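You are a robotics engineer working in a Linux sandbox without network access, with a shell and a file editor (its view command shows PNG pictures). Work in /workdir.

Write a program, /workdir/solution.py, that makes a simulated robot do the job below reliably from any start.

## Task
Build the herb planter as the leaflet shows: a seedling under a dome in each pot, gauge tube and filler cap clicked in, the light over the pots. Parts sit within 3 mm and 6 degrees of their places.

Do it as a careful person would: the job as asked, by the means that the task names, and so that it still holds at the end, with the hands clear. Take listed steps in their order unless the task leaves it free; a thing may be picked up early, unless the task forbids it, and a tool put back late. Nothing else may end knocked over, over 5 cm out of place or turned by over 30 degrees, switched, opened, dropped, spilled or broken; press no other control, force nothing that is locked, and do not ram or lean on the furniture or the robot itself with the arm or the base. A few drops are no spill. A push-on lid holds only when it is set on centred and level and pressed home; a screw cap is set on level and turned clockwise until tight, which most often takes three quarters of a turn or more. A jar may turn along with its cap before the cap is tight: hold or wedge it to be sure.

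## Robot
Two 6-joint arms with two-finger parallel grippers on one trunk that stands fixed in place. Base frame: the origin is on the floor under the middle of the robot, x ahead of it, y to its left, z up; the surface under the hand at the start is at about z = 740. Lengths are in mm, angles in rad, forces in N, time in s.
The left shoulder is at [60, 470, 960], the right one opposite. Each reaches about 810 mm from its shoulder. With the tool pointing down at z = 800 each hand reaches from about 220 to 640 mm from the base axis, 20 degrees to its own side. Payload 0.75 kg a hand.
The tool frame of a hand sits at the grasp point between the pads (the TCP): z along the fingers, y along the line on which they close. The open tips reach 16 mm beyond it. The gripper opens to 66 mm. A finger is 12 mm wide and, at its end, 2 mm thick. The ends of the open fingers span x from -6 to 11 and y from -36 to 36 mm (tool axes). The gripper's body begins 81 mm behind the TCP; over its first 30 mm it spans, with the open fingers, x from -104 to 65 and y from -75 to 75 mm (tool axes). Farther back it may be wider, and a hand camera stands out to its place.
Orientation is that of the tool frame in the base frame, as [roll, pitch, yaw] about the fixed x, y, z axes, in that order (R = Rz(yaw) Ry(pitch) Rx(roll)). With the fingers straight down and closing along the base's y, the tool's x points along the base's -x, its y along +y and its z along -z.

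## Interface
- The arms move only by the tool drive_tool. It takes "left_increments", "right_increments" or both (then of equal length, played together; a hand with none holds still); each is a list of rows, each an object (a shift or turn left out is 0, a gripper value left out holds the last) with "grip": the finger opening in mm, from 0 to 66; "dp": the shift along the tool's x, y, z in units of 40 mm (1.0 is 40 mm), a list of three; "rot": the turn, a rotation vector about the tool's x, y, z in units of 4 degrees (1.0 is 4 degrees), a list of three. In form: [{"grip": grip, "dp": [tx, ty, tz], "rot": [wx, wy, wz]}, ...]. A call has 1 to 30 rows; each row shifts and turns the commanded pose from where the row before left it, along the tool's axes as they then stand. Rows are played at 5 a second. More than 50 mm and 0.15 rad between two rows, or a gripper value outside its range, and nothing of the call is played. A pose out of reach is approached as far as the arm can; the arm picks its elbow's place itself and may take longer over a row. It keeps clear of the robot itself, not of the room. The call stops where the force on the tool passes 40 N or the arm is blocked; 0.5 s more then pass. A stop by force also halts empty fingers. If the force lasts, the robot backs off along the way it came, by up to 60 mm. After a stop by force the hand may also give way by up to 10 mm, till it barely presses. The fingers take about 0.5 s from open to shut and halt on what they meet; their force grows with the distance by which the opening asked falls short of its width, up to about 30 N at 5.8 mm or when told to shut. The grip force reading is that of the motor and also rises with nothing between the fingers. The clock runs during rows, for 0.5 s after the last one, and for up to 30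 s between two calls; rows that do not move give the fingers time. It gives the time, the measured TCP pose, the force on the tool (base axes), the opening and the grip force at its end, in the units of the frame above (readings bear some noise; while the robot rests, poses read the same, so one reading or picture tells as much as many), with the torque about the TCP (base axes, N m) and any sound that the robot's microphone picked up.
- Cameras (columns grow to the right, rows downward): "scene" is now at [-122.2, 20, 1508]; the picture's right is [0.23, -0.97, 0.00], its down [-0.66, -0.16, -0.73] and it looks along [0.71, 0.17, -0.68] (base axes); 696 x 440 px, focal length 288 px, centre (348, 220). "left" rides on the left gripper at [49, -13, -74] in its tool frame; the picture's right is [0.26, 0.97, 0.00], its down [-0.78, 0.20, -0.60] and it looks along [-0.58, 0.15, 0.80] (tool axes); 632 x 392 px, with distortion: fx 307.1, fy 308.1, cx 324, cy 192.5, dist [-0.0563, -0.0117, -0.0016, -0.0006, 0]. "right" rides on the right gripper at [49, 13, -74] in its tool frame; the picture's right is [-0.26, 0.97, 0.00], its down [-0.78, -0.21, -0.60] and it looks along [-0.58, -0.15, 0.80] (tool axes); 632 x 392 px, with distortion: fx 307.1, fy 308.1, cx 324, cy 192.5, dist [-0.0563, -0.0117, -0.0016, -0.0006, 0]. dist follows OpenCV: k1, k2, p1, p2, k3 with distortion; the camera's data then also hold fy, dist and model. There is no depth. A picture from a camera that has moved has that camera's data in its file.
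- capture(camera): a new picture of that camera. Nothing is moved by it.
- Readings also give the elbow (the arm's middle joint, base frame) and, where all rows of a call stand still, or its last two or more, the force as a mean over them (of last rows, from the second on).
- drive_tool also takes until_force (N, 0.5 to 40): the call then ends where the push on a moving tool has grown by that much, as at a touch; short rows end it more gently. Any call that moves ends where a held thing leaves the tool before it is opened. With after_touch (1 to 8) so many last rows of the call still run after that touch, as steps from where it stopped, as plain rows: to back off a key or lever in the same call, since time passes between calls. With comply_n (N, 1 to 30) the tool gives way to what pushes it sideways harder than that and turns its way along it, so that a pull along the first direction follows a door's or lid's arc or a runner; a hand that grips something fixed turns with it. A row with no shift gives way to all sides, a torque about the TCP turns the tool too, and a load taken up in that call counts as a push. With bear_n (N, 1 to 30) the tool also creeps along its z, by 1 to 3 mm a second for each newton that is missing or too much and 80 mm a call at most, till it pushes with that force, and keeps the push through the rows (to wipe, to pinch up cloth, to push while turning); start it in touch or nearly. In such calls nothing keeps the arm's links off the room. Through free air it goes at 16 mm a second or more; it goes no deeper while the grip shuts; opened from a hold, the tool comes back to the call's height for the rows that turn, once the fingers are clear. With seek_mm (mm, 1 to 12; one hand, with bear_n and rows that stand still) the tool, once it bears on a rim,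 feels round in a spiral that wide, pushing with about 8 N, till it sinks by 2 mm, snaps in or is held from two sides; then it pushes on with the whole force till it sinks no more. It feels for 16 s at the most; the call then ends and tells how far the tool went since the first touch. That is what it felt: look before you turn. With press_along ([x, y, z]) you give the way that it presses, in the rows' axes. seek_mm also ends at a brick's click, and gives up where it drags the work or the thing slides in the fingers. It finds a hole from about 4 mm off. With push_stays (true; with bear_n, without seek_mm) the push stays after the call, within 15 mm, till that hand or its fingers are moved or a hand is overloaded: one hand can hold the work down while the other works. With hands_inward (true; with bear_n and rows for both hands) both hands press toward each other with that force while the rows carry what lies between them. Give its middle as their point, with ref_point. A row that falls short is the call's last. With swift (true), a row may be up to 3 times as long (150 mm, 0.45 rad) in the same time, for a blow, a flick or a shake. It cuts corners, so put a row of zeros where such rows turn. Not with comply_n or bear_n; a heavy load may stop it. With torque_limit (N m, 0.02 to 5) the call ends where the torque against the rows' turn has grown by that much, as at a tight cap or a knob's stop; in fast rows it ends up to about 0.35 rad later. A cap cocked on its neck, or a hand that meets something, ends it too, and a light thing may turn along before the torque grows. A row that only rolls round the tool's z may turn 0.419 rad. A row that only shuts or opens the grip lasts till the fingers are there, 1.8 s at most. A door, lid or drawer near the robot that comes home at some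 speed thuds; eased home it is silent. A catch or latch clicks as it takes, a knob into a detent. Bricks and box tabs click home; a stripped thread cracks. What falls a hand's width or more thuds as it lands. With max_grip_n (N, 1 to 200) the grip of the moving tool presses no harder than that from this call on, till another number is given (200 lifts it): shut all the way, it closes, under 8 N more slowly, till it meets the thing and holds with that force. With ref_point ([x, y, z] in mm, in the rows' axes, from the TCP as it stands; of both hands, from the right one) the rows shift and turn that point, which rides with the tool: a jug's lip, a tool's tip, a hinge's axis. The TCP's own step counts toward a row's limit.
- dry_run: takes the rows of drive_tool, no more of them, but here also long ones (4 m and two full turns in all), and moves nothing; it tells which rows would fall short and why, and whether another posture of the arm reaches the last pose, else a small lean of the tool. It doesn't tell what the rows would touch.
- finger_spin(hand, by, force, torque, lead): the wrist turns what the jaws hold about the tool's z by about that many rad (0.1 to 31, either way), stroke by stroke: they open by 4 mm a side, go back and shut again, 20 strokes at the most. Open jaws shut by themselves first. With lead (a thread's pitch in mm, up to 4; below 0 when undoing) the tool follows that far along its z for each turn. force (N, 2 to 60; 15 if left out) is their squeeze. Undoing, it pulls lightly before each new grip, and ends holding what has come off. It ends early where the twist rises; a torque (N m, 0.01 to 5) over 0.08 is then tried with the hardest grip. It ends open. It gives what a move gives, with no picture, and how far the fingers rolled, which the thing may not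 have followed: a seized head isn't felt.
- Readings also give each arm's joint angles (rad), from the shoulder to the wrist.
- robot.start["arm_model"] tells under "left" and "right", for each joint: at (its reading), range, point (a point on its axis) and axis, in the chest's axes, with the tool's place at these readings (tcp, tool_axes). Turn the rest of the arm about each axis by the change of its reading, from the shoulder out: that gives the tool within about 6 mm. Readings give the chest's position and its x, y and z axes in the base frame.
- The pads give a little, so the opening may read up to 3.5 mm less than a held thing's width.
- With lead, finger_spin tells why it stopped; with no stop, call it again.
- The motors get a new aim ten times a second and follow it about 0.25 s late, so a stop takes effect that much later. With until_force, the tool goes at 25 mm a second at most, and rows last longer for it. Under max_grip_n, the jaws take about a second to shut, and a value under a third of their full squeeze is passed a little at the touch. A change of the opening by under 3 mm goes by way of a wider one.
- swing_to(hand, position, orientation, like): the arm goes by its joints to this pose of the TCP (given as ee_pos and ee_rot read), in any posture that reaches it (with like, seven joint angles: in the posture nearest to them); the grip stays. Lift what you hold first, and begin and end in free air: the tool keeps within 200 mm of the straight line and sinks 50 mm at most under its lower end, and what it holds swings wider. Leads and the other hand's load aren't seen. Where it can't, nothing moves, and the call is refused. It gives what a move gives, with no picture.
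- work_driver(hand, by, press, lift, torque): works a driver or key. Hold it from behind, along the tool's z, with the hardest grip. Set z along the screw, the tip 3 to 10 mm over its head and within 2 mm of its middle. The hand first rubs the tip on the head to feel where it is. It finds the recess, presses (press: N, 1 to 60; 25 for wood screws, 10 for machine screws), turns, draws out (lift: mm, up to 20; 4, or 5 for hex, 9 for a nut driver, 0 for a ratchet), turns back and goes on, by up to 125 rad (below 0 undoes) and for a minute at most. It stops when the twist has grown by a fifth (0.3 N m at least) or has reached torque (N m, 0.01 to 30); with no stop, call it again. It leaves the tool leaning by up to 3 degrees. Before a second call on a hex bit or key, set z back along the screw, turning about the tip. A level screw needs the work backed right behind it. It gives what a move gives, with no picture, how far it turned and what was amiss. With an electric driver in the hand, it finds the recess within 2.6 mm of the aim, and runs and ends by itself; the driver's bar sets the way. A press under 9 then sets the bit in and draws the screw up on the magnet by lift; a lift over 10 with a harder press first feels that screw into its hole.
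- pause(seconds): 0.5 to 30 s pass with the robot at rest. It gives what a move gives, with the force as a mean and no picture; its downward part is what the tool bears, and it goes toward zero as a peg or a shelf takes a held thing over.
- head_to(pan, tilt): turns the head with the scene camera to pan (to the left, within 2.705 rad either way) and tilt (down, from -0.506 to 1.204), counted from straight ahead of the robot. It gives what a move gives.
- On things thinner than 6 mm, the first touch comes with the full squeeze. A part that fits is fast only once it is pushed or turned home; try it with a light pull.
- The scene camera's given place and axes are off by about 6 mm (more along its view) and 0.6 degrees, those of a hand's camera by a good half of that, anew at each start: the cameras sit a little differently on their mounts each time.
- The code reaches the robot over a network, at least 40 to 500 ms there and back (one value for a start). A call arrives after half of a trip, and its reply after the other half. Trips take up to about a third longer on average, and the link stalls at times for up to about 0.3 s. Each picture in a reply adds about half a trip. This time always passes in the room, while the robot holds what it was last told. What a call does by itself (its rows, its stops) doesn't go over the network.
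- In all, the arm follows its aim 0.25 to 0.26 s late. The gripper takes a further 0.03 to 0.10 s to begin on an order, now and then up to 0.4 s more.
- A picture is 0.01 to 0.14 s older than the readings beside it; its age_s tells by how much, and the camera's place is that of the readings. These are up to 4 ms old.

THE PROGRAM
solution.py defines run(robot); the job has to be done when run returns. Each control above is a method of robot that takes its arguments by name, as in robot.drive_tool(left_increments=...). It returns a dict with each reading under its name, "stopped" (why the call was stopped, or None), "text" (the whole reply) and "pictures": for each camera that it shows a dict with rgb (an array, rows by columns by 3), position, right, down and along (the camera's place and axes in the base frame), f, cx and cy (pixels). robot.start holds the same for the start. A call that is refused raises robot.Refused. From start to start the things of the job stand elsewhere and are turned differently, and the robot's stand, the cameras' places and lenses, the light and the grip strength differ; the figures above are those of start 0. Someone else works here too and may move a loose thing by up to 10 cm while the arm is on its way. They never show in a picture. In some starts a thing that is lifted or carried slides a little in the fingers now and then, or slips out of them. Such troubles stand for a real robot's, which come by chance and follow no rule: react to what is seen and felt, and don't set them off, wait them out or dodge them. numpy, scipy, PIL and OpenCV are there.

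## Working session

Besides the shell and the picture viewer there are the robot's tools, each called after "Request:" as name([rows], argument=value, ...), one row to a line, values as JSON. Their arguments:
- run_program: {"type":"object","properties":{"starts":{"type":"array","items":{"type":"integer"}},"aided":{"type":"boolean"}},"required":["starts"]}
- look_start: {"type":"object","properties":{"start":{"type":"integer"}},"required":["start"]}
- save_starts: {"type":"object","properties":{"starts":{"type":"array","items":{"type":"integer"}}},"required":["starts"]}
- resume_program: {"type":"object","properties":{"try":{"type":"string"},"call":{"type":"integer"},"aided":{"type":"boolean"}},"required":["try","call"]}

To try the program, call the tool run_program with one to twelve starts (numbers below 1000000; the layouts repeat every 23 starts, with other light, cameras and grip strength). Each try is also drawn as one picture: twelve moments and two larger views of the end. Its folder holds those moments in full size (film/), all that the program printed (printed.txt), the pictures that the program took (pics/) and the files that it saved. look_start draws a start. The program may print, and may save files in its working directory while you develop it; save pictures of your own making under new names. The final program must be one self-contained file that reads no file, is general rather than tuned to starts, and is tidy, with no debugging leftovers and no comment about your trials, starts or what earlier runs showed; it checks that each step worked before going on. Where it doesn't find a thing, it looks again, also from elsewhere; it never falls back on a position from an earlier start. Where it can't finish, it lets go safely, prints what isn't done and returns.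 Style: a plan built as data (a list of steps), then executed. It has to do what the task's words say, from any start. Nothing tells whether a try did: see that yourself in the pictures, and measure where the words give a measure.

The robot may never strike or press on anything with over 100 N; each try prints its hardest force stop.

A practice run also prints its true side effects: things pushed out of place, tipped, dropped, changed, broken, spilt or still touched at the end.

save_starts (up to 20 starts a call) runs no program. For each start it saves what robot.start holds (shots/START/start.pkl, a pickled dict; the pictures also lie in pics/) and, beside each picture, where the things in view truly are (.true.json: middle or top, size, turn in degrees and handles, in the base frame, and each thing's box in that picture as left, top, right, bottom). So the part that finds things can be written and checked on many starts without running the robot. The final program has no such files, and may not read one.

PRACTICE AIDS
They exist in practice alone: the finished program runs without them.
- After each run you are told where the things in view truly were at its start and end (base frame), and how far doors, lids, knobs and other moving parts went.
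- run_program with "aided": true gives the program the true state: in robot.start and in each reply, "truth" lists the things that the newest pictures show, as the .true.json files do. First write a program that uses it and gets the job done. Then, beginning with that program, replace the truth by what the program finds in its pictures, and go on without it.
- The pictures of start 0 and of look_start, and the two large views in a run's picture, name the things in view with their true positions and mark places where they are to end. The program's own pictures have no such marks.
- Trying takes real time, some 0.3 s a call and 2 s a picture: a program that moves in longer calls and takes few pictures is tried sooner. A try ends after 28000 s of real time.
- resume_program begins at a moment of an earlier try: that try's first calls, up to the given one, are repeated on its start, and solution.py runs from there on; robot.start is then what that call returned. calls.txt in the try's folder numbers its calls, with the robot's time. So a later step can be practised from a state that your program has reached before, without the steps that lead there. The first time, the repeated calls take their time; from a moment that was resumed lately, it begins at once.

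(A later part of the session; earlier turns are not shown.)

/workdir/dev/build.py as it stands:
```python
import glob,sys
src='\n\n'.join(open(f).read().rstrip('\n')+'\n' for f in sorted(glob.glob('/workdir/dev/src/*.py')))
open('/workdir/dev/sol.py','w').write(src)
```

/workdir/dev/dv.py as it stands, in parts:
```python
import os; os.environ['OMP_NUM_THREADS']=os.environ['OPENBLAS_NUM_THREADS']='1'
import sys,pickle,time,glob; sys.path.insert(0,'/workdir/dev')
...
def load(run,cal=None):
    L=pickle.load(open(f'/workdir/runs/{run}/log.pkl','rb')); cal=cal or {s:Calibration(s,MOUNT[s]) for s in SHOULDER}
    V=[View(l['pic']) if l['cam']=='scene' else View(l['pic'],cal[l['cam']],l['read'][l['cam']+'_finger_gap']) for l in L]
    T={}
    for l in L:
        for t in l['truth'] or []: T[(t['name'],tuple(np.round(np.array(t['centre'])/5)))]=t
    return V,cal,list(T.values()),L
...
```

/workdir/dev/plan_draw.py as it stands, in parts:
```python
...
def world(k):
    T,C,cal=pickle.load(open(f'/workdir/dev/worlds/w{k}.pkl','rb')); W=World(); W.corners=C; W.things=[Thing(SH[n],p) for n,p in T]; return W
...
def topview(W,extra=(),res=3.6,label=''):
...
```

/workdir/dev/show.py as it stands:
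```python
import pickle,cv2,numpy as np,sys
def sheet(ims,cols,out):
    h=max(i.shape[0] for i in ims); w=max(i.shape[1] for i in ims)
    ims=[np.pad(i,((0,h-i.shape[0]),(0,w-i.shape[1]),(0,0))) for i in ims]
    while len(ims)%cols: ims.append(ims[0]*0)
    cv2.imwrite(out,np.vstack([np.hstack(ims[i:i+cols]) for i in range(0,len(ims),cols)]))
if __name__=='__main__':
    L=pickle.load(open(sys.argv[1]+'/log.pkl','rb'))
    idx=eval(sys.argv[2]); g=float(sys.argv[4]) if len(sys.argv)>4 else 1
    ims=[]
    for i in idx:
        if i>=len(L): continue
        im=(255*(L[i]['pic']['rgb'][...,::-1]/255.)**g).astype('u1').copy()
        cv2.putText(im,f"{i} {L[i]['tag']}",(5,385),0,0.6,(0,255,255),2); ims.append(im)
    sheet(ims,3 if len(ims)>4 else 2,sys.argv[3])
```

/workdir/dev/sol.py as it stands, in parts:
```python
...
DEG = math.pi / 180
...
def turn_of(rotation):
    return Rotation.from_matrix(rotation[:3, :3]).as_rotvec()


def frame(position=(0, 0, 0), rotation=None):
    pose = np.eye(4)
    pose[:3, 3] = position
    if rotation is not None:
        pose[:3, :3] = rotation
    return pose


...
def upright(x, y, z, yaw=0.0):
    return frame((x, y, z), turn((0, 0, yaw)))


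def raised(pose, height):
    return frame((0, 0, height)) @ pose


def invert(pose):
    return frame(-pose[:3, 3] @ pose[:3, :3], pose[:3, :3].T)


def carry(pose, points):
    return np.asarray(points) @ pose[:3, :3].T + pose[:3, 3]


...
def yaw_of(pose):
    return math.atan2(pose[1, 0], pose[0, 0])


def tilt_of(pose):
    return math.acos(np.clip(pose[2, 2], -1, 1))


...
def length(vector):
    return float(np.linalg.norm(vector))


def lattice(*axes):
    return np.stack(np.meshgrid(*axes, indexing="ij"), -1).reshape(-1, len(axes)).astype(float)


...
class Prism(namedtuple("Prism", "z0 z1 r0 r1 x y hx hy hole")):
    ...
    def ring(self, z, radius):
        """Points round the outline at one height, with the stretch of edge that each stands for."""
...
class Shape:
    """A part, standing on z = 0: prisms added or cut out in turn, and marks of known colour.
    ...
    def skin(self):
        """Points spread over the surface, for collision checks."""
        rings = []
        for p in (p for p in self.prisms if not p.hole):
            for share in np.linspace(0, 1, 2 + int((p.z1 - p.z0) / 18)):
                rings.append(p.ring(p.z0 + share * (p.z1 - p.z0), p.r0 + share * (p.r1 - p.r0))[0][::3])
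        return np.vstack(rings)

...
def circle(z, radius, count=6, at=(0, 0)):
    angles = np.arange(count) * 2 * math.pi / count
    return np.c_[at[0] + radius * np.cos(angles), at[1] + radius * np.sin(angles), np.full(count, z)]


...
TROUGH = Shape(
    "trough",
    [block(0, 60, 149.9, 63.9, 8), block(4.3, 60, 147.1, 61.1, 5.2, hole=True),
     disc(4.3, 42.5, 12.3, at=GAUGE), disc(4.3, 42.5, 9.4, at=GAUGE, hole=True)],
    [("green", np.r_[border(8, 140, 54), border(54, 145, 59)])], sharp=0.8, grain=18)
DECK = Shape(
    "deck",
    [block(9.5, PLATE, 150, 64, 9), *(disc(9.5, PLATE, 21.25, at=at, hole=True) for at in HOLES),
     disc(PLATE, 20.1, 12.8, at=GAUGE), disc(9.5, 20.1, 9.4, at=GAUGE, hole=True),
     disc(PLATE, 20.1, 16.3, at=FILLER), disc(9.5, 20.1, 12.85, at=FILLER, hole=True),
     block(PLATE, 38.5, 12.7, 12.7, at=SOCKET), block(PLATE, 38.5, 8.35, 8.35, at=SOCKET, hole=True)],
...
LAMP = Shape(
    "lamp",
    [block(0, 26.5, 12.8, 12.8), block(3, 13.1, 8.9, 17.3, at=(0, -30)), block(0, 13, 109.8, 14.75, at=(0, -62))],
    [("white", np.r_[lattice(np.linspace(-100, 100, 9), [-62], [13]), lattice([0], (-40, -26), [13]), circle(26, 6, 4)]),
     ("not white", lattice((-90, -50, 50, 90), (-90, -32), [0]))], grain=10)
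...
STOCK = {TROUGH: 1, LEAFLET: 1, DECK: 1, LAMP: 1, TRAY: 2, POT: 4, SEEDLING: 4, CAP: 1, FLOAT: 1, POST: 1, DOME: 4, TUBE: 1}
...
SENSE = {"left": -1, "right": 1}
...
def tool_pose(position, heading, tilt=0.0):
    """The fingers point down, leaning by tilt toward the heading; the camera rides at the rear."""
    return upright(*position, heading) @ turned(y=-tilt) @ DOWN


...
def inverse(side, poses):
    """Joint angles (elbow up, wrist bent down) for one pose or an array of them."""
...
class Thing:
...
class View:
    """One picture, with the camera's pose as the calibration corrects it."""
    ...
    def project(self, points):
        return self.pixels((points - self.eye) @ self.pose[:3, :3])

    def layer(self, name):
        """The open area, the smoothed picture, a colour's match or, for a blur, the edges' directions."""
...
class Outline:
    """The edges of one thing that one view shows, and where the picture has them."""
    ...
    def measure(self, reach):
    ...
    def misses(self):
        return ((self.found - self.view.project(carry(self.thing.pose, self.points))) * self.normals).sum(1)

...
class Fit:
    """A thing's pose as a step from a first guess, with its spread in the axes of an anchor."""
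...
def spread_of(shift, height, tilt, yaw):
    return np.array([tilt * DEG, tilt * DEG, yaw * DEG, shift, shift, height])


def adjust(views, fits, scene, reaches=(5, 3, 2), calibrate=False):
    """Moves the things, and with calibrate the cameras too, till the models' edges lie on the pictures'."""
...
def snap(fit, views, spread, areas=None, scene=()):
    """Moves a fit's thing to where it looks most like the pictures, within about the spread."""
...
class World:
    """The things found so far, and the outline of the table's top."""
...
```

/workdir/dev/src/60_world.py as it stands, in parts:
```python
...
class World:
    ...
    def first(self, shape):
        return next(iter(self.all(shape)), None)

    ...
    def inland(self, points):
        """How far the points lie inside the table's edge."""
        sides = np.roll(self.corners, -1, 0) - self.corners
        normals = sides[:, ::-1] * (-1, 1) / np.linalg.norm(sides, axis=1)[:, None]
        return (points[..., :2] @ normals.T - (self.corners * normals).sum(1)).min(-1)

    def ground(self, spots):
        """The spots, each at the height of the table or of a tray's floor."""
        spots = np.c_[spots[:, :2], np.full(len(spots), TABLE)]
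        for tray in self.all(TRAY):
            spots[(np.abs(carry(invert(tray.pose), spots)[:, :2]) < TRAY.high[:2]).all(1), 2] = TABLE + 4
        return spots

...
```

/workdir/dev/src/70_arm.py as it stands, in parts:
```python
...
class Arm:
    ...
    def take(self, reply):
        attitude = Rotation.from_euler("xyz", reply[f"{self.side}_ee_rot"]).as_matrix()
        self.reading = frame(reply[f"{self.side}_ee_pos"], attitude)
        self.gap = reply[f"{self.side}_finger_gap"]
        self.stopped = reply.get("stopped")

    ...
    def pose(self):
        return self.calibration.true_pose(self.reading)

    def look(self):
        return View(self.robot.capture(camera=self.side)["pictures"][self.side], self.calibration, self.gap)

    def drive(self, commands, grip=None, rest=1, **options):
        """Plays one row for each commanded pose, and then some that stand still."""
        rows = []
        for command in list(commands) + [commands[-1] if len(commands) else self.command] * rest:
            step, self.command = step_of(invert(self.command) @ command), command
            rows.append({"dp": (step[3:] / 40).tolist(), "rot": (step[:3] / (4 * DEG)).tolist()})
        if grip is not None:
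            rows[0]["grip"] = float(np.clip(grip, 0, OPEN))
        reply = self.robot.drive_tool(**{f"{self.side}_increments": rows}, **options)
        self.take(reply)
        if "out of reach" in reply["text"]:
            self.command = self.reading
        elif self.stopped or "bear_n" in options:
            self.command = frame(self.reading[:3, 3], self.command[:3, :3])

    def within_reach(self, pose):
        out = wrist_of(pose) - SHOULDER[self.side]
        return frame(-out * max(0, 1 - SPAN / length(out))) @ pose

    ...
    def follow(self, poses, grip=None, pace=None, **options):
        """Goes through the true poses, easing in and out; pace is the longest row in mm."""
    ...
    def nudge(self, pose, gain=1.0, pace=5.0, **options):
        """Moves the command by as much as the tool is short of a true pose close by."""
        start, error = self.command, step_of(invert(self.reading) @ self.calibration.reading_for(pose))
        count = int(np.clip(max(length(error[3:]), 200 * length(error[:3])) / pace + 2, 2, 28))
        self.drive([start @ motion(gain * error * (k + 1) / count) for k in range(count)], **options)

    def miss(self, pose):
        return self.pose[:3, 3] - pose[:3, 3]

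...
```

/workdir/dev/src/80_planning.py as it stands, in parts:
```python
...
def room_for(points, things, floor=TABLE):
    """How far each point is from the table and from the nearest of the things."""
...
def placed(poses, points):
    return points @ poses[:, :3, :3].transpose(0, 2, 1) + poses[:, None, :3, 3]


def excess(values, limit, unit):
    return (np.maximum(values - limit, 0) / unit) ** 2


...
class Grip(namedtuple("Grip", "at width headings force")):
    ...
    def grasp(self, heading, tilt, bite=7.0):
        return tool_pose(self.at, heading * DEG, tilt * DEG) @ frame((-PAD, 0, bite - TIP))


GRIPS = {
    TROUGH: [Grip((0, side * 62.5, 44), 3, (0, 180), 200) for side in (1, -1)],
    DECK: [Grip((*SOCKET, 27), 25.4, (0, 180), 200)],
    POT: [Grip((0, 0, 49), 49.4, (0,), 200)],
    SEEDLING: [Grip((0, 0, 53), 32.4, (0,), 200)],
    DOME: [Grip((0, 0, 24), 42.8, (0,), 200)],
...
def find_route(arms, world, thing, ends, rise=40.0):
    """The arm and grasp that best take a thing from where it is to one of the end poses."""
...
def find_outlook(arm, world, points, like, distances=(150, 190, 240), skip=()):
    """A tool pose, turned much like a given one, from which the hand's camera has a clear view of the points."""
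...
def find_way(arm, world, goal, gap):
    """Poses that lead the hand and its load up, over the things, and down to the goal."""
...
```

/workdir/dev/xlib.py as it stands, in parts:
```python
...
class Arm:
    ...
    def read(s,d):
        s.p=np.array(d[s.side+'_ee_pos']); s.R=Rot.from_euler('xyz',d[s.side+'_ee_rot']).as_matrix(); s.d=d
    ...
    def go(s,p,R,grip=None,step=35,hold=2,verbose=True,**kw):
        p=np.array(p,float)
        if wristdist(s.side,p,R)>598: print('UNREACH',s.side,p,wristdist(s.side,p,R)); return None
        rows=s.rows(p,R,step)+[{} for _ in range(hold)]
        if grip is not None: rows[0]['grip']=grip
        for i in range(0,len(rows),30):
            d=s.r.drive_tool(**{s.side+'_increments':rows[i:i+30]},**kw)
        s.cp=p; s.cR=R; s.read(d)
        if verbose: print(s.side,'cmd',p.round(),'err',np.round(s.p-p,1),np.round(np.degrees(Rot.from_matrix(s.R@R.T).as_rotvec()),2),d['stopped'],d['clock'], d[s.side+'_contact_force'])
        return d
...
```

```bash
cd /workdir/dev; cat > src/75_plan.py <<'EOF'
# ---------------------------------------------------------------- the plan

# A step sets one part on the part of an earlier step. seat is its pose in that part's frame. It is clear of
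# everything when raised by clear, meets its rim at entry above the seat, and is pressed home with push newtons.
Step = namedtuple("Step", "name shape on seat clear entry push")

PLAN = [
    Step("deck", DECK, "trough", upright(0, 0, 50.5), 12, 9.5, 8),
    Step("float", FLOAT, "deck", upright(*GAUGE, -46.2), 68, 66.3, 0),
    Step("filler cap", CAP, "deck", upright(*FILLER, 12.1), 10, 8, 20),
    Step("gauge tube", TUBE, "deck", upright(*GAUGE, 12.5), 32, 7.6, 20),
    *(Step(f"pot {n}", POT, "deck", upright(*at, -28.7), 44, 0, 0) for n, at in enumerate(HOLES, 1)),
    *(Step(f"seedling {n}", SEEDLING, f"pot {n}", upright(0, 0, 2), 53, 0, 0) for n in range(1, 5)),
    *(Step(f"dome {n}", DOME, f"pot {n}", upright(0, 0, 46), 30, 7, 4) for n in range(1, 5)),
    Step("post", POST, "deck", upright(*SOCKET, PLATE), 26, 24.5, 15),
    Step("lamp", LAMP, "post", upright(0, 0, 107), 25, 23, 15),
]
EOF
cat >> src/80_planning.py <<'EOF'


RELAY = 2.0


def reach_cost(side, points):
    """The cost of the lean that an arm needs to work at each point."""
    distance = np.linalg.norm(points[..., :2] - SHOULDER[side][:2], axis=-1)
    return np.where(distance < 715, excess(distance, 530, 100) + excess(-distance, -260, 40), np.inf)


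def find_sites(world):
    """Poses for the trough, best first, each with the small parts that stand in its way."""
    trough = world.first(TROUGH)
    poses = np.array([trough.pose] + [upright(x, y, TABLE, yaw * DEG) for x, y, yaw in
                                      lattice(np.arange(290, 600, 12), np.arange(-200, 200, 12), np.arange(0, 360, 15))])
    costs, seats = np.r_[0, np.full(len(poses) - 1, 1.5 * RELAY)], {"trough": np.eye(4)}
    for step in PLAN:
        seats[step.name] = seats[step.on] @ step.seat
        point = carry(seats[step.name], GRIPS[step.shape][0].at)
        parts = np.array([thing.middle for thing in world.all(step.shape)] or [trough.middle])
        costs += np.min([reach_cost(side, placed(poses, point[None])[:, 0])
                         + RELAY * (np.linalg.norm((parts - shoulder)[:, :2], axis=1) > 730).mean()
                         for side, shoulder in SHOULDER.items()], 0)
    poses, costs = poses[costs < np.inf], costs[costs < np.inf]
    small = world.all(POT, SEEDLING, DOME, TUBE, CAP, FLOAT)
    local = placed(np.linalg.inv(poses), np.array([thing.middle for thing in small]).reshape(-1, 3))
    in_way = TROUGH.prisms[0].distance(local * (1, 1, 0) + 10 * UP) < [thing.shape.radius * 0.6 + 10 for thing in small]
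    in_way[0] &= not np.array_equal(poses[0], trough.pose)
    fixed = [thing for thing in world.things if thing is not trough and thing not in small]
    outline = TROUGH.prisms[0].ring(10, 8)[0][::2]
    for index in np.argsort(costs + RELAY * in_way.sum(1)):
        points = carry(poses[index], outline)
        free = world.inland(points).min() > 8 and room_for(points, fixed, -np.inf).min() > 12
        if np.array_equal(poses[index], trough.pose) or free and (world.ground(points)[:, 2] == TABLE).all():
            yield poses[index], [thing for thing, blocks in zip(small, in_way[index]) if blocks]
EOF
cat > t30.py <<'EOF'
from plan_draw import *
ims=[]
for k in range(23):
    W=world(k); t0=time.time(); pose,bl=next(find_sites(W))
    d=lambda side,p:int(length((carry(pose,(*p,0))-SHOULDER[side])[:2]))
    print(k,'%.1fs'%(time.time()-t0),pose[:2,3],round(yaw_of(pose)/DEG),len(bl),[(d('right',p),d('left',p)) for p in HOLES+[GAUGE,FILLER,SOCKET]])
    ims.append(topview(W,[Thing(TROUGH,pose)],label=str(k)))
sheet(ims,4,'/tmp/top.png')
EOF
python t30.py
```

```text
0 0.3s [434. -32.] -30 0 [(544, 539), (548, 602), (562, 667), (584, 734), (642, 718), (604, 508), (615, 611)]
1 0.3s [422. -32.] 0 1 [(487, 582), (528, 617), (575, 658), (627, 703), (671, 663), (537, 527), (599, 586)]
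2 0.2s [386.   4.] -45 1 [(583, 467), (561, 537), (548, 608), (543, 678), (603, 674), (641, 452), (614, 563)]
3 0.2s [422. -32.] -45 0 [(567, 517), (551, 587), (543, 658), (546, 729), (606, 725), (626, 502), (608, 613)]
4 0.3s [422.   4.] -45 1 [(599, 486), (580, 557), (570, 628), (569, 700), (629, 698), (657, 474), (636, 586)]
5 0.2s [290.   4.] -90 1 [(618, 414), (550, 477), (484, 543), (420, 610), (450, 637), (644, 444), (545, 538)]
6 0.3s [422. -20.] -30 1 [(549, 522), (551, 586), (562, 651), (582, 717), (640, 701), (609, 491), (617, 594)]
7 0.2s [386. -20.] -30 1 [(533, 506), (531, 567), (538, 630), (555, 695), (614, 677), (593, 471), (595, 571)]
8 0.3s [422. -32.] 0 1 [(487, 582), (528, 617), (575, 658), (627, 703), (671, 663), (537, 527), (599, 586)]
9 0.3s [422. -32.] 0 2 [(487, 582), (528, 617), (575, 658), (627, 703), (671, 663), (537, 527), (599, 586)]
10 0.2s [422. -44.] -45 1 [(556, 527), (541, 597), (535, 668), (538, 738), (598, 734), (615, 512), (598, 623)]
11 0.2s [374. -32.] 0 2 [(464, 563), (500, 593), (543, 630), (592, 672), (638, 629), (517, 506), (571, 558)]
12 0.2s [386. -20.] -30 1 [(533, 506), (531, 567), (538, 630), (555, 695), (614, 677), (593, 471), (595, 571)]
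13 0.3s [338.  52.] -90 2 [(680, 402), (613, 459), (549, 521), (486, 584), (517, 617), (708, 439), (611, 525)]
14 0.3s [302. 112.] -90 1 [(724, 333), (655, 389), (588, 451), (522, 515), (547, 547), (748, 372), (646, 455)]
15 0.4s [338. 112.] -90 3 [(735, 357), (668, 411), (603, 469), (538, 531), (566, 566), (762, 400), (663, 478)]
16 0.3s [374.  16.] 0 0 [(507, 518), (540, 551), (581, 590), (627, 636), (675, 595), (561, 462), (612, 519)]
17 0.2s [374. -80.] 0 1 [(421, 607), (461, 635), (507, 670), (559, 710), (603, 666), (473, 550), (532, 598)]
18 0.3s [434. -20.] -30 1 [(554, 528), (558, 592), (570, 658), (592, 724), (649, 709), (614, 498), (624, 602)]
19 0.3s [338.  52.] -90 2 [(680, 402), (613, 459), (549, 521), (486, 584), (517, 617), (708, 439), (611, 525)]
20 0.2s [374.  40.] 0 0 [(529, 496), (561, 530), (600, 571), (645, 618), (694, 578), (584, 440), (633, 500)]
21 0.2s [431.18  24.35] -89 0 [(695, 485), (634, 538), (576, 595), (521, 655), (560, 691), (731, 526), (643, 606)]
22 0.3s [434. -44.] -45 1 [(562, 533), (548, 604), (543, 674), (548, 745), (608, 742), (621, 519), (606, 630)]
```

```bash
cd /workdir/dev; cat > src/90_build.py <<'EOF'
# ---------------------------------------------------------------- doing the job

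# Where each hand looks from at first: x, y toward the other side, z, heading and tilt in degrees.
SURVEY = {
    "right": [(350, 0, 980, 40, 10), (370, -110, 1000, 110, -15), (460, -70, 980, 70, 15), (320, -80, 1000, 10, -15),
              (260, -210, 1030, 10, -10), (500, -170, 990, 70, 0), (470, -290, 980, -40, -10), (540, -370, 980, 40, -10),
              (440, -530, 1010, 110, -15), (370, -400, 1030, 20, -25)],
    "left": [(310, -180, 1040, 10, -20), (320, -50, 990, 10, -10), (400, -100, 980, 70, 10), (440, -140, 1010, 130, -25),
             (410, -360, 1050, 30, -25), (540, -440, 1020, -50, -20), (450, -450, 990, -30, -15), (400, -380, 980, -85, 5)]}
PARKED = (170, -560, 1020, -30, 0)


def sided(side, x, y, z, heading, tilt):
    return tool_pose((x, SENSE[side] * y, z), SENSE[side] * heading * DEG, tilt * DEG)


class Builder:
    def __init__(self, robot):
        self.robot, self.world, self.placed = robot, World(), {}
        self.arms = [Arm(robot, side) for side in SURVEY]

    def go(self, arm, goal, gap=None):
        for other in self.arms:
            if other is not arm and length(other.miss(sided(other.side, *PARKED))) > 60:
                other.follow(find_way(other, self.world, sided(other.side, *PARKED), other.gap))
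        arm.follow(find_way(arm, self.world, goal, max(gap or 0, arm.gap)), gap)

    def survey(self):
        for arm in self.arms:
            arm.follow([sided(arm.side, *PARKED)], OPEN)
        self.robot.head_to(pan=0, tilt=0.85)
        overview, views = View(self.robot.capture(camera="scene")["pictures"]["scene"]), []
        for arm in self.arms:
            for spot in SURVEY[arm.side]:
                arm.follow([sided(arm.side, *spot)])
                views.append(arm.look())
            arm.follow([sided(arm.side, *PARKED)])
        self.world.survey(overview, views)
        self.placed["trough"] = self.world.first(TROUGH)

    def refit(self, view, thing, shift=4.0):
        """Fits a resting thing to a picture; what is built moves as one."""
        before, big = thing.pose, thing.shape.radius > 100
        turning = 0 if thing.shape.round and tilt_of(before) < 0.2 else shift / thing.shape.radius
        fit = Fit(thing, spread_of(shift, 1.5, 1.0 if big else 0.4, turning / DEG + 0.01))
        snap(fit, [view], np.array([0, 0, turning, shift, shift, 0]), scene=self.world.things)
        adjust([view], [fit], self.world.things, (4, 3, 2, 2))
        if big and thing in self.placed.values():
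            for other in self.placed.values():
                if other is not thing:
                    other.pose = thing.pose @ invert(before) @ other.pose
        return fit

    def fit_load(self, arm, view):
        """Finds how the load sits between the fingers."""
        arm.load.pose = view.tool @ arm.hold
        fit = Fit(arm.load, np.array([1.5 * DEG, 4 * DEG, 1.0 * DEG, 2.0, 0.4, 2.0]), view.tool)
        snap(fit, [view], np.array([0, 3 * DEG, 0, 2.0, 0, 2.0]), scene=self.world.things)
        adjust([view], [fit], self.world.things, (4, 3, 2, 2))
        arm.hold = invert(view.tool) @ arm.load.pose
        return fit

    def inspect(self, arm, thing, like, part=None):
        """Looks at a thing, or at some points of it, from close by."""
        points = carry(thing.pose, thing.shape.skin[::5]) if part is None else part
        self.go(arm, find_outlook(arm, self.world, points, like, skip=[thing]))
        view = arm.look()
        return self.refit(view, thing)

    def pick(self, thing, route):
        arm, grip = route.arm, route.grip
        thing.pose = route.start
        self.inspect(arm, thing, thing.pose @ route.grasp, carry(thing.pose, circle(0, 12) + grip.at))
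        tool = thing.pose @ route.grasp
        above = thing.shape.high[2] - grip.at[2] + 22
        self.go(arm, raised(tool, above + 10), min(grip.width + 16, OPEN))
        for height in (above, above - 8):
            arm.nudge(raised(tool, height))
        self.refit(arm.look(), thing, 2.0)
        tool = thing.pose @ route.grasp
        for height in (above - 13, 4, 0):
            arm.nudge(raised(tool, height))
        if abs(arm.miss(tool)[2]) > 1.2:
            arm.nudge(tool)
        arm.grip(0, max_grip_n=grip.force)
        arm.load, arm.hold = thing, invert(arm.pose) @ thing.pose
        arm.hold[1, 3] = 0 if thing.shape.round else arm.hold[1, 3]
        arm.follow([arm.within_reach(raised(arm.pose, 45))], pace=12)
        self.fit_load(arm, arm.look())

    def release(self, arm, gap):
        arm.load.pose = arm.pose @ arm.hold
        arm.grip(gap)
        arm.load = None
        arm.follow([arm.within_reach(raised(arm.pose, 60))], pace=12)

    def set_down(self, route):
        arm = route.arm
        self.go(arm, raised(route.end, 30) @ invert(arm.hold))
        self.fit_load(arm, arm.look())
        tool = route.end @ invert(arm.hold)
        arm.nudge(raised(tool, 10))
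        arm.nudge(raised(tool, 0))
        self.release(arm, route.grip.width + 12)

    def hover(self, step, route):
        """Brings the load over its seat, looks, and gives the seat."""
        arm, guide = route.arm, self.placed[step.on]
        seat = invert(guide.pose) @ route.end
        self.go(arm, raised(route.end, step.clear + 22) @ invert(arm.hold))
        arm.nudge(raised(route.end, step.clear + 14) @ invert(arm.hold))
        view = arm.look()
        self.fit_load(arm, view)
        self.refit(view, guide)
        return guide.pose @ seat
EOF
cat > harness.py <<'EOF'
import os; os.environ['OMP_NUM_THREADS']=os.environ['OPENBLAS_NUM_THREADS']='1'
import sys,pickle,time,glob; sys.path.insert(0,'/workdir/dev')
import sol; from sol import *
np.set_printoptions(suppress=True,linewidth=200,precision=1)
def draw(view,things,scene,z=1.5):
    im=view.rgb[...,::-1].copy(); m=view.layer('open'); im[(m==0)&(cv2.dilate(m,np.ones((3,3)))>0)]=(255,0,255)
    im=cv2.resize(im,None,fx=z,fy=z,interpolation=cv2.INTER_CUBIC)
    for t in things:
        o=Outline(view,t,scene)
        if not len(o.points): continue
        o.measure(2); ok=(o.strength>0)&(abs(o.misses())<1.1)
        for u,k in zip((view.project(carry(t.pose,o.points))+.5)*z-.5,ok):
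            cv2.circle(im,tuple(np.rint(u*8).astype(int).tolist()),8,(0,255,255) if k else (0,0,255),-1,cv2.LINE_AA,3)
    return im
class Rec:
    def __init__(s,robot,n=0):
        s.r=robot; s.start=robot.start; s.Refused=robot.Refused; s.n=n; s.truth={}; s.last=robot.start; s.file=open('trace.txt','w',buffering=1); s.pic=0
    def log(s,*a): print(*a,file=s.file)
    def __getattr__(s,name):
        def call(**kw):
            d=getattr(s.r,name)(**kw); s.n+=1
            if name=='capture':
                s.pic=s.n; s.truth=d.get('truth'); s.log(s.n,'capture',kw['camera'])
            else:
                s.last=d; side=kw.get('hand') or ('left' if 'left_increments' in kw else 'right'); rows=kw.get(side+'_increments',[])
                extra=[l for l in d['text'].split('\n') if not l.startswith(('left_','right_','clock','chest','head pan')) and 'joints allow' not in l]
                s.log(s.n,'%.0fs'%d['clock'],side[0],len(rows),{k:(np.round(v,2).tolist()) for k,v in kw.items() if not k.endswith('increments') and k!='hand'} or '',np.array(d[side+'_ee_pos']),'F',np.array(d[side+'_contact_force']),'gap',d[side+'_finger_gap'],d[side+'_grip_force'],' | '.join(extra))
            return d
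        return call
REC=None
def log(*a): REC.log('   ',*a)
def save(b,name):
    r=b.robot; b.robot=None
    for a in b.arms: a.robot=None
    pickle.dump((b,r.n),open(f'cp_{name}.pkl'.replace(' ','_'),'wb')); b.robot=r
    for a in b.arms: a.robot=r
    log('CHECKPOINT',name,r.n); print('checkpoint',name,r.n)
def begin(robot,resume=None):
    global REC
    REC=Rec(robot)
    if resume:
        b,REC.n=pickle.load(open(resume,'rb')); b.robot=REC
        for a in b.arms: a.robot=REC
    else: b=Builder(REC)
    return b
FITS={}
def dump(b,view,fit,tag):
    FITS.setdefault(REC.pic,[]).append(fit.thing)
    cv2.imwrite(f'v{REC.pic:04d}.jpg',draw(view,FITS[REC.pic],b.world.things))
    layers=view.layers; view.layers={}; pickle.dump((view,[(t.shape.name,t.pose) for t in b.world.things]),open(f'v{REC.pic:04d}.pkl','wb')); view.layers=layers
    t=fit.thing; tr=[x for x in REC.truth or [] if t.shape.name.split()[-1]==x['name'].split()[-1] or (t.shape is LAMP and x['name']=='grow light')]
    e=min((t.middle-x['centre'] for x in tr),key=length,default='')
    log(tag,t.shape.name,'step',fit.step[:3]/DEG,fit.step[3:],'doubt',fit.doubt[:3]/DEG,fit.doubt[3:],'rating %.2f seen %.0f'%(fit.rating,fit.seen),'vs truth',e)
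def wrap(cls,name,after):
    f=getattr(cls,name)
    def g(*a,**k):
        r=f(*a,**k); after(r,*a,**k); return r
    setattr(cls,name,g)
wrap(Builder,'refit',lambda fit,b,view,*a,**k:dump(b,view,fit,'refit'))
wrap(Builder,'fit_load',lambda fit,b,arm,view,*a,**k:dump(b,view,fit,'load'))
wrap(Arm,'nudge',lambda r,arm,pose,*a,**k:log('miss',arm.miss(pose),turn_of(arm.pose@invert(pose))/DEG))
def show_route(r):
    t=r.start@r.grasp; e=r.end@r.grasp
    log('route %.1f'%r.cost,r.arm.side,'tilt %.0f'%(math.acos(-r.grasp[2,2])/DEG),'q',inverse(r.arm.side,t).round(2).tolist(),inverse(r.arm.side,e).round(2).tolist())
EOF
python - <<'EOF'
s=open('/workdir/dev/src/20_shapes.py').read()
print('reduce' in s)
EOF
cat >> harness.py <<'EOF'
SH={s.name:s for s in STOCK}
def _shape(n): return SH[n]
Shape.__reduce__=lambda s:(_shape,(s.name,))
EOF
cat > /workdir/solution.py <<'EOF'
import sys; sys.path.insert(0,'/workdir/dev')
from harness import *
import harness
def run(robot):
    b=begin(robot); b.survey(); save(b,'survey')
    W=b.world; trough=W.first(TROUGH)
    pose,bl=next(find_sites(W)); log('site',pose[:3,3],yaw_of(pose)/DEG,len(bl))
    r=find_route(b.arms,W,trough,pose[None]); show_route(r)
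    b.pick(trough,r); b.set_down(r); b.inspect(r.arm,trough,r.arm.pose); save(b,'trough')
    step=PLAN[0]; deck=W.first(DECK)
    r=find_route(b.arms,W,deck,(trough.pose@step.seat)[None]); show_route(r)
    b.pick(deck,r); seat=b.hover(step,r); save(b,'deckhover')
EOF
python build.py
```

```text
False
```

Request:
run_program(starts=[0], aided=true)

```text
start 0: the program ran to its end; ended at 198 s after 82 calls; force stops 1, the hardest at 40 N; side effects: planter deck is still touched; picture: runs/015_start0/film.png
truly, at the start (base frame, mm): planter trough middle [522.0, -31.0, 770.0], turned -91.0 degrees; planter deck middle [480.0, 384.0, 763.0], turned 180.0 degrees; seedling pot middle [376.0, -125.0, 766.0], turned -120.0 degrees; basil seedling middle [608.0, -379.0, 780.0], turned -98.0 degrees; seedling dome middle [538.0, -281.0, 765.0], turned -110.0 degrees; seedling pot middle [752.0, -350.0, 766.0], turned -96.0 degrees; basil seedling middle [295.0, -207.0, 776.0], turned -163.0 degrees; seedling dome middle [522.0, -570.0, 761.0], turned 11.0 degrees; seedling pot middle [385.0, 115.0, 766.0], turned 65.0 degrees; basil seedling middle [407.0, -316.0, 780.0], turned 133.0 degrees; seedling dome middle [368.0, -250.0, 765.0], turned -9.0 degrees; seedling pot middle [618.0, -304.0, 770.0], turned 21.0 degrees; basil seedling middle [633.0, -111.0, 776.0], turned -130.0 degrees; seedling dome middle [426.0, -395.0, 765.0], turned -2.0 degrees; level float middle [568.0, -444.0, 788.0], turned -91.0 degrees; light post middle [604.0, 250.0, 809.0], turned -90.0 degrees
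truly, at the end (base frame, mm): planter trough middle [438.0, -28.0, 770.0], turned -33.0 degrees; planter deck middle [438.0, -28.0, 832.0], turned -33.0 degrees; seedling pot middle [376.0, -125.0, 766.0], turned -120.0 degrees; basil seedling middle [609.0, -386.0, 780.0], turned -98.0 degrees; seedling dome middle [539.0, -288.0, 765.0], turned -110.0 degrees; seedling pot middle [752.0, -350.0, 766.0], turned -96.0 degrees; basil seedling middle [295.0, -207.0, 776.0], turned -163.0 degrees; seedling dome middle [522.0, -570.0, 761.0], turned 11.0 degrees; seedling pot middle [372.0, 126.0, 766.0], turned 50.0 degrees; basil seedling middle [408.0, -323.0, 780.0], turned 133.0 degrees; seedling dome middle [369.0, -257.0, 765.0], turned -9.0 degrees; seedling pot middle [619.0, -311.0, 770.0], turned 21.0 degrees; basil seedling middle [633.0, -111.0, 776.0], turned -130.0 degrees; seedling dome middle [428.0, -402.0, 765.0], turned -2.0 degrees; level float middle [569.0, -450.0, 788.0], turned -90.0 degrees; light post middle [604.0, 250.0, 809.0], turned -90.0 degrees
checkpoint survey 42
checkpoint trough 63
checkpoint deckhover 82
```

```bash
cd /workdir/runs/015_start0; tail -n +40 trace.txt | cut -c1-330; ls
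```

```text
40 78s l 12  [401.3 378.8 976.3] F [ 6.5 -1.8  1.6] gap 66.1 0.0 
41 capture left
42 81s l 13  [ 172.   559.5 1016.2] F [3.6 2.1 1.3] gap 66.1 0.0 
    CHECKPOINT survey 42
    site [434. -32. 740.] -30.00000000000003 0
    route 1.0 right tilt 16 q [0.77, 0.92, 1.03, 0.23, 1.0, -0.89] [0.74, 0.82, 1.21, 0.29, 1.2, -2.0]
43 116s r 23  [457.2 -56.  847.7] F [-7.1 -5.8  0.3] gap 66.1 0.2 
44 capture right
    refit trough step [ 0.4 -1.2  0.1] [ 2.1  3.2 -1.6] doubt [0.3 0.2 0.1] [0.2 1.7 0.3] rating 1.08 seen 189 vs truth [ 2.3  1.3 -2. ]
45 118s r 5  [462.7 -32.  839.8] F [-7.3 -8.7  0.6] gap 19.4 0.1 
46 120s r 5  [463.8 -31.4 827.9] F [-5.5 -5.7  1.7] gap 19.4 0.1 
    miss [ 1.2 -0.6  0.5] [ 0.   0.2 -0.3]
47 121s r 4  [462.7 -28.6 820.6] F [-3.2 -3.1  1.2] gap 19.4 0.0 
    miss [0.  2.2 1.2] [-0.1  0.1  0. ]
48 capture right
    refit trough step [-0.   0.1  0.2] [0.  0.6 0.1] doubt [0.3 0.2 0.1] [0.3 1.4 0.3] rating 1.06 seen 154 vs truth [ 2.3  1.9 -1.9]
49 123s r 4  [463.1 -27.8 816.1] F [1.3 1.3 2.4] gap 19.4 0.0 
    miss [0.3 2.7 1.5] [ 0.3 -0.5  0.3]
50 125s r 7  [461.8 -31.3 793.1] F [-1.9 -1.1  1.9] gap 19.4 0.1 
    miss [-1.1 -0.8 -0.6] [ 0.  -0.   0.3]
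51 126s r 3  [461.7 -31.7 787.3] F [-8.  -6.1  2.6] gap 19.4 0.1 
    miss [-1.2 -1.2 -2.4] [-0.3  0.2  0. ]
52 128s r 3  [461.9 -31.8 787.3] F [-4.1 -4.1  0.4] gap 19.4 0.0 
    miss [-1.  -1.3 -2.4] [-0.4  0.3 -0.3]
53 129s r 3 {'max_grip_n': 200} [461.7 -31.6 787.3] F [-6.  -5.2  0.8] gap 2.7 29.8 
54 131s r 8  [453.2 -38.1 796.1] F [  4.    4.7 -11.7] gap 2.7 30.0 
55 capture right
    load trough step [ 0.2 -1.8 -0.2] [-0.2 -0.1  0.1] doubt [0.1 0.2 0.4] [1.8 0.2 0.6] rating 1.02 seen 51 vs truth [ 2.   2.8 -1.2]
56 133s r 19  [433.6 -56.2 806.5] F [-6.8 -5.1 -2.2] gap 2.7 29.8 stops so far: 1, the hardest at 40 N | stopped in row 7 (right hand): the force on the tool passed its limit at 40 N (the readings are from after the stop); the commanded pose is now the measured one
57 capture right
    load trough step [ 0.3 -4.  -0.1] [-0.3  0.1  0. ] doubt [0.1 0.3 0.4] [1.7 0.2 0.5] rating 0.84 seen 49 vs truth [ 1.7  2.9 -1.6]
58 140s r 29  [414.8 -96.1 792.7] F [ 7.7  6.3 -5.3] gap 5.7 29.6 stops so far: 1, the hardest at 40 N
    miss [ 9.8 -6.1 -8.9] [-0.5  0.3 -4.5]
59 142s r 6  [404.5 -92.6 790.9] F [ 8.3  6.4 -6.9] gap 3.0 29.1 stops so far: 1, the hardest at 40 N
    miss [-0.6 -2.5 -0.7] [-0.1 -0.1  0.6]
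60 143s r 3  [396.7 -87.2 791.6] F [ 1.4  1.9 -3.7] gap 14.8 0.1 stops so far: 1, the hardest at 40 N
61 150s r 29  [396.5 -40.9 860.5] F [-7.3 -8.4  0.2] gap 14.8 0.1 stops so far: 1, the hardest at 40 N
62 153s r 14  [459.7 -66.8 822.4] F [12.1 12.5 -2.2] gap 14.8 0.0 stops so far: 1, the hardest at 40 N
63 capture right
    refit trough step [-0.4  0.5 -3.7] [4.4 3.7 1.1] doubt [0.2 0.3 0.1] [0.3 0.3 0.4] rating 0.82 seen 129 vs truth [-0.4 -2.4  0.4]
    CHECKPOINT trough 63
    route 4.9 left tilt 20 q [0.25, 0.8, 1.34, 0.09, 1.34, 0.22] [0.9, 0.84, 1.09, -0.12, 0.88, -2.76]
64 159s r 29  [ -29.8 -214.6 1052.7] F [ 2.  -3.1 -3. ] gap 14.8 0.1 right hand out of reach, approached as far as the arm can: row 25 (row 25: joint 6 at its end (1 is at the shoulder); short by 31.0 mm and 0.052 rad) | stops so far: 1, the hardest at 40 N
65 163s l 16  [474.8 343.5 827.7] F [-5.7  2.   2.3] gap 66.1 0.1 stops so far: 1, the hardest at 40 N
66 capture left
    refit deck step [-0.2  0.2  0. ] [-0.4 -0.3  0.2] doubt [0.2 0.1 0.1] [0.2 0.1 0.3] rating 1.07 seen 444 vs truth [ 0.7 -1.9  3.8]
67 167s r 17  [ 171.4 -551.1 1017.1] F [ 3.6 -2.   1.5] gap 14.8 0.2 stops so far: 1, the hardest at 40 N
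68 170s l 8  [484.2 339.9 820.5] F [-7.5  1.7  1. ] gap 41.0 0.0 stops so far: 1, the hardest at 40 N
69 171s l 5  [487.5 342.8 813.1] F [ 1.6 -0.1  2.1] gap 41.0 0.0 stops so far: 1, the hardest at 40 N
    miss [ 3.  -1.8  2.8] [-0.6 -0.5  0.2]
70 173s l 5  [484.8 345.8 802.1] F [ 1.1 -0.4  2.8] gap 41.0 0.2 stops so far: 1, the hardest at 40 N
    miss [ 0.3  1.2 -0.3] [0.1 0.  0.2]
71 capture left
    refit deck step [ 0. -0. -0.] [ 0.2  0.3 -0.1] doubt [0.2 0.1 0.1] [0.1 0.1 0.2] rating 0.99 seen 428 vs truth [ 0.9 -1.6  3.7]
72 174s l 3  [484.6 346.  797. ] F [0.5 0.6 2.9] gap 41.0 0.0 stops so far: 1, the hardest at 40 N
    miss [-0.2  1.2 -0.3] [0.1 0.  0.3]
73 176s l 6  [485.6 345.3 781.2] F [ 2.2 -2.2  2.1] gap 41.0 0.1 stops so far: 1, the hardest at 40 N
    miss [0.8 0.6 0.4] [ 0.2 -0.3 -0.2]
74 178s l 3  [483.4 344.7 775.9] F [-1.4  0.6  2.5] gap 41.0 0.1 stops so far: 1, the hardest at 40 N
    miss [-1.3 -0.1 -0.8] [ 0.1  0.3 -0.1]
75 179s l 3 {'max_grip_n': 200} [483.3 344.4 775.7] F [ 1.1 -0.5  4.4] gap 25.5 29.3 stops so far: 1, the hardest at 40 N
76 181s l 8  [479.3 343.  806. ] F [ 0.5  0.  -6.2] gap 25.5 30.1 stops so far: 1, the hardest at 40 N
77 capture left
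    load deck step [ 0.1 -0.7  0.1] [-0.  -0.1  0.1] doubt [0.2 0.1 0.1] [0.1 0.1 0.3] rating 1.01 seen 273 vs truth [ 1.8 -1.1  4.2]
78 187s l 21  [498.3 257.3 985.3] F [-10.2   4.8  -3.6] gap 25.5 29.5 stops so far: 1, the hardest at 40 N
79 192s l 21  [494.6 116.  984.9] F [-8.9  8.1 -6. ] gap 25.5 29.8 stops so far: 1, the hardest at 40 N
80 196s l 21  [458.6   2.2 861.8] F [0.3 0.2 0.9] gap 25.5 29.8 stops so far: 1, the hardest at 40 N
81 198s l 5  [455.3   4.6 844.3] F [ 4.1 -4.  -0.7] gap 25.5 30.0 stops so far: 1, the hardest at 40 N
    miss [-0.2  0.7 -6. ] [-0.1 -0.2  0.1]
82 capture left
    load deck step [-0.  -0.  -0.1] [-0.1  0.   0.1] doubt [0.2 0.1 0.1] [0.1 0.1 0.2] rating 1.00 seen 272 vs truth [ 0.4 -1.5  3.1]
    refit trough step [ 0.1 -0.1  0. ] [1.1 1.7 0.4] doubt [0.5 1.  0.5] [3.4 2.3 0.8] rating 0.62 seen 19 vs truth [ 0.7 -0.7  0.8]
    CHECKPOINT deckhover 82
calls.txt
cp_deckhover.pkl
cp_survey.pkl
cp_trough.pkl
film
film.png
pics
printed.txt
solution.py
trace.txt
v0044.jpg
v0044.pkl
v0048.jpg
v0048.pkl
v0055.jpg
v0055.pkl
v0057.jpg
v0057.pkl
v0063.jpg
v0063.pkl
v0066.jpg
v0066.pkl
v0071.jpg
v0071.pkl
v0077.jpg
v0077.pkl
v0082.jpg
v0082.pkl
```

View /workdir/runs/015_start0/film.png

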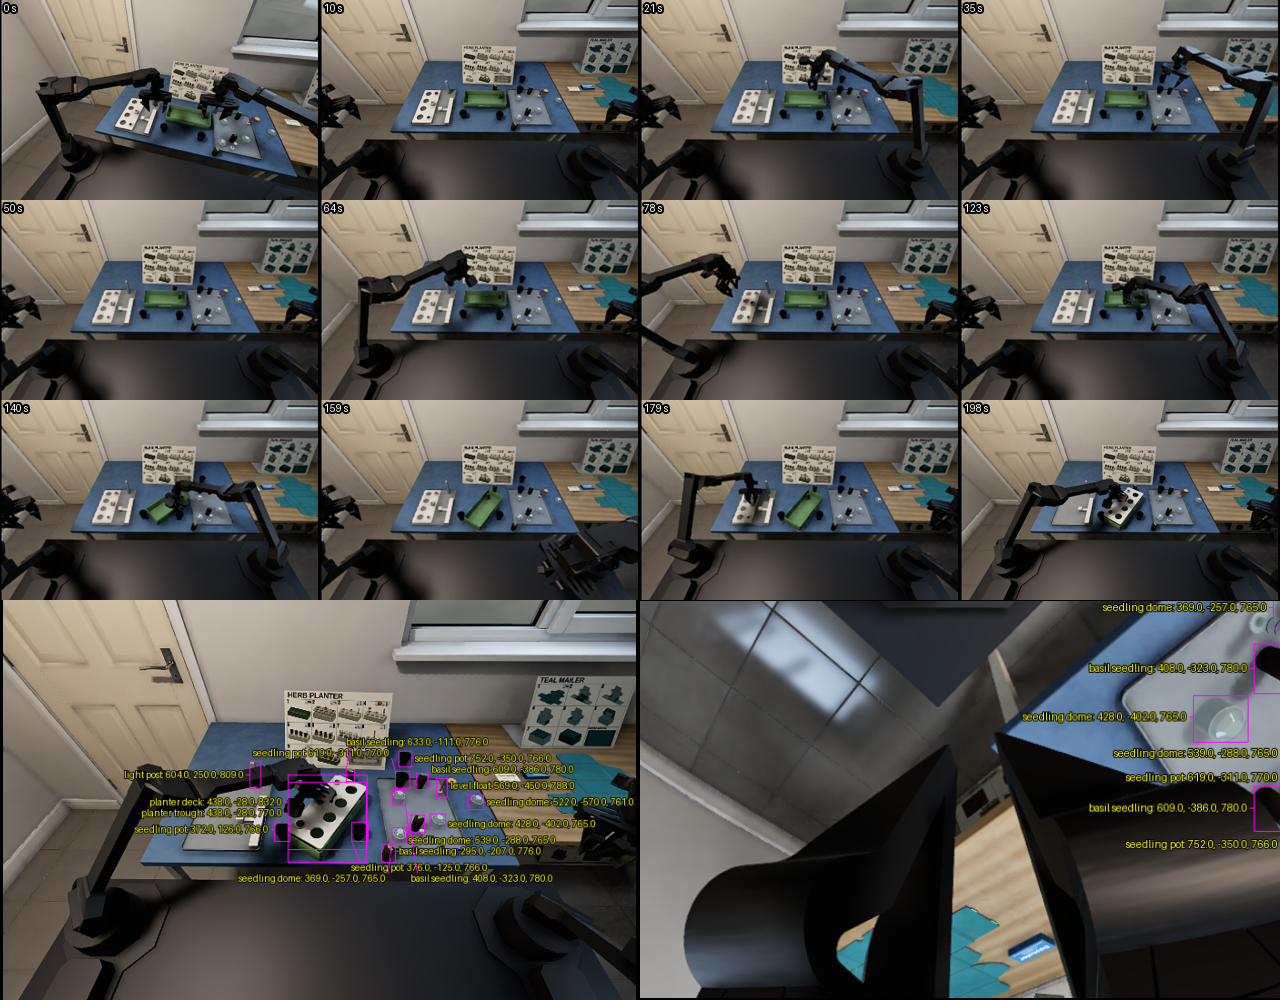

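```bash
cd /workdir/dev; cat > vs.py <<'EOF'
import sys,cv2,glob
from show import sheet
run=glob.glob(f'/workdir/runs/{sys.argv[1]}*')[0]
ims=[]
for n in sys.argv[2:]:
    im=cv2.imread(f'{run}/v{int(n):04d}.jpg'); im=cv2.resize(im,None,fx=.78,fy=.78,interpolation=cv2.INTER_AREA) if len(sys.argv)>4 else im; cv2.putText(im,n,(5,20),0,.7,(0,255,0),2); ims.append(im)
sheet(ims,2 if len(ims)>2 else 1,'/tmp/v.png')
EOF
python vs.py 015 44 55 71 82
```

```text
(no output)
```

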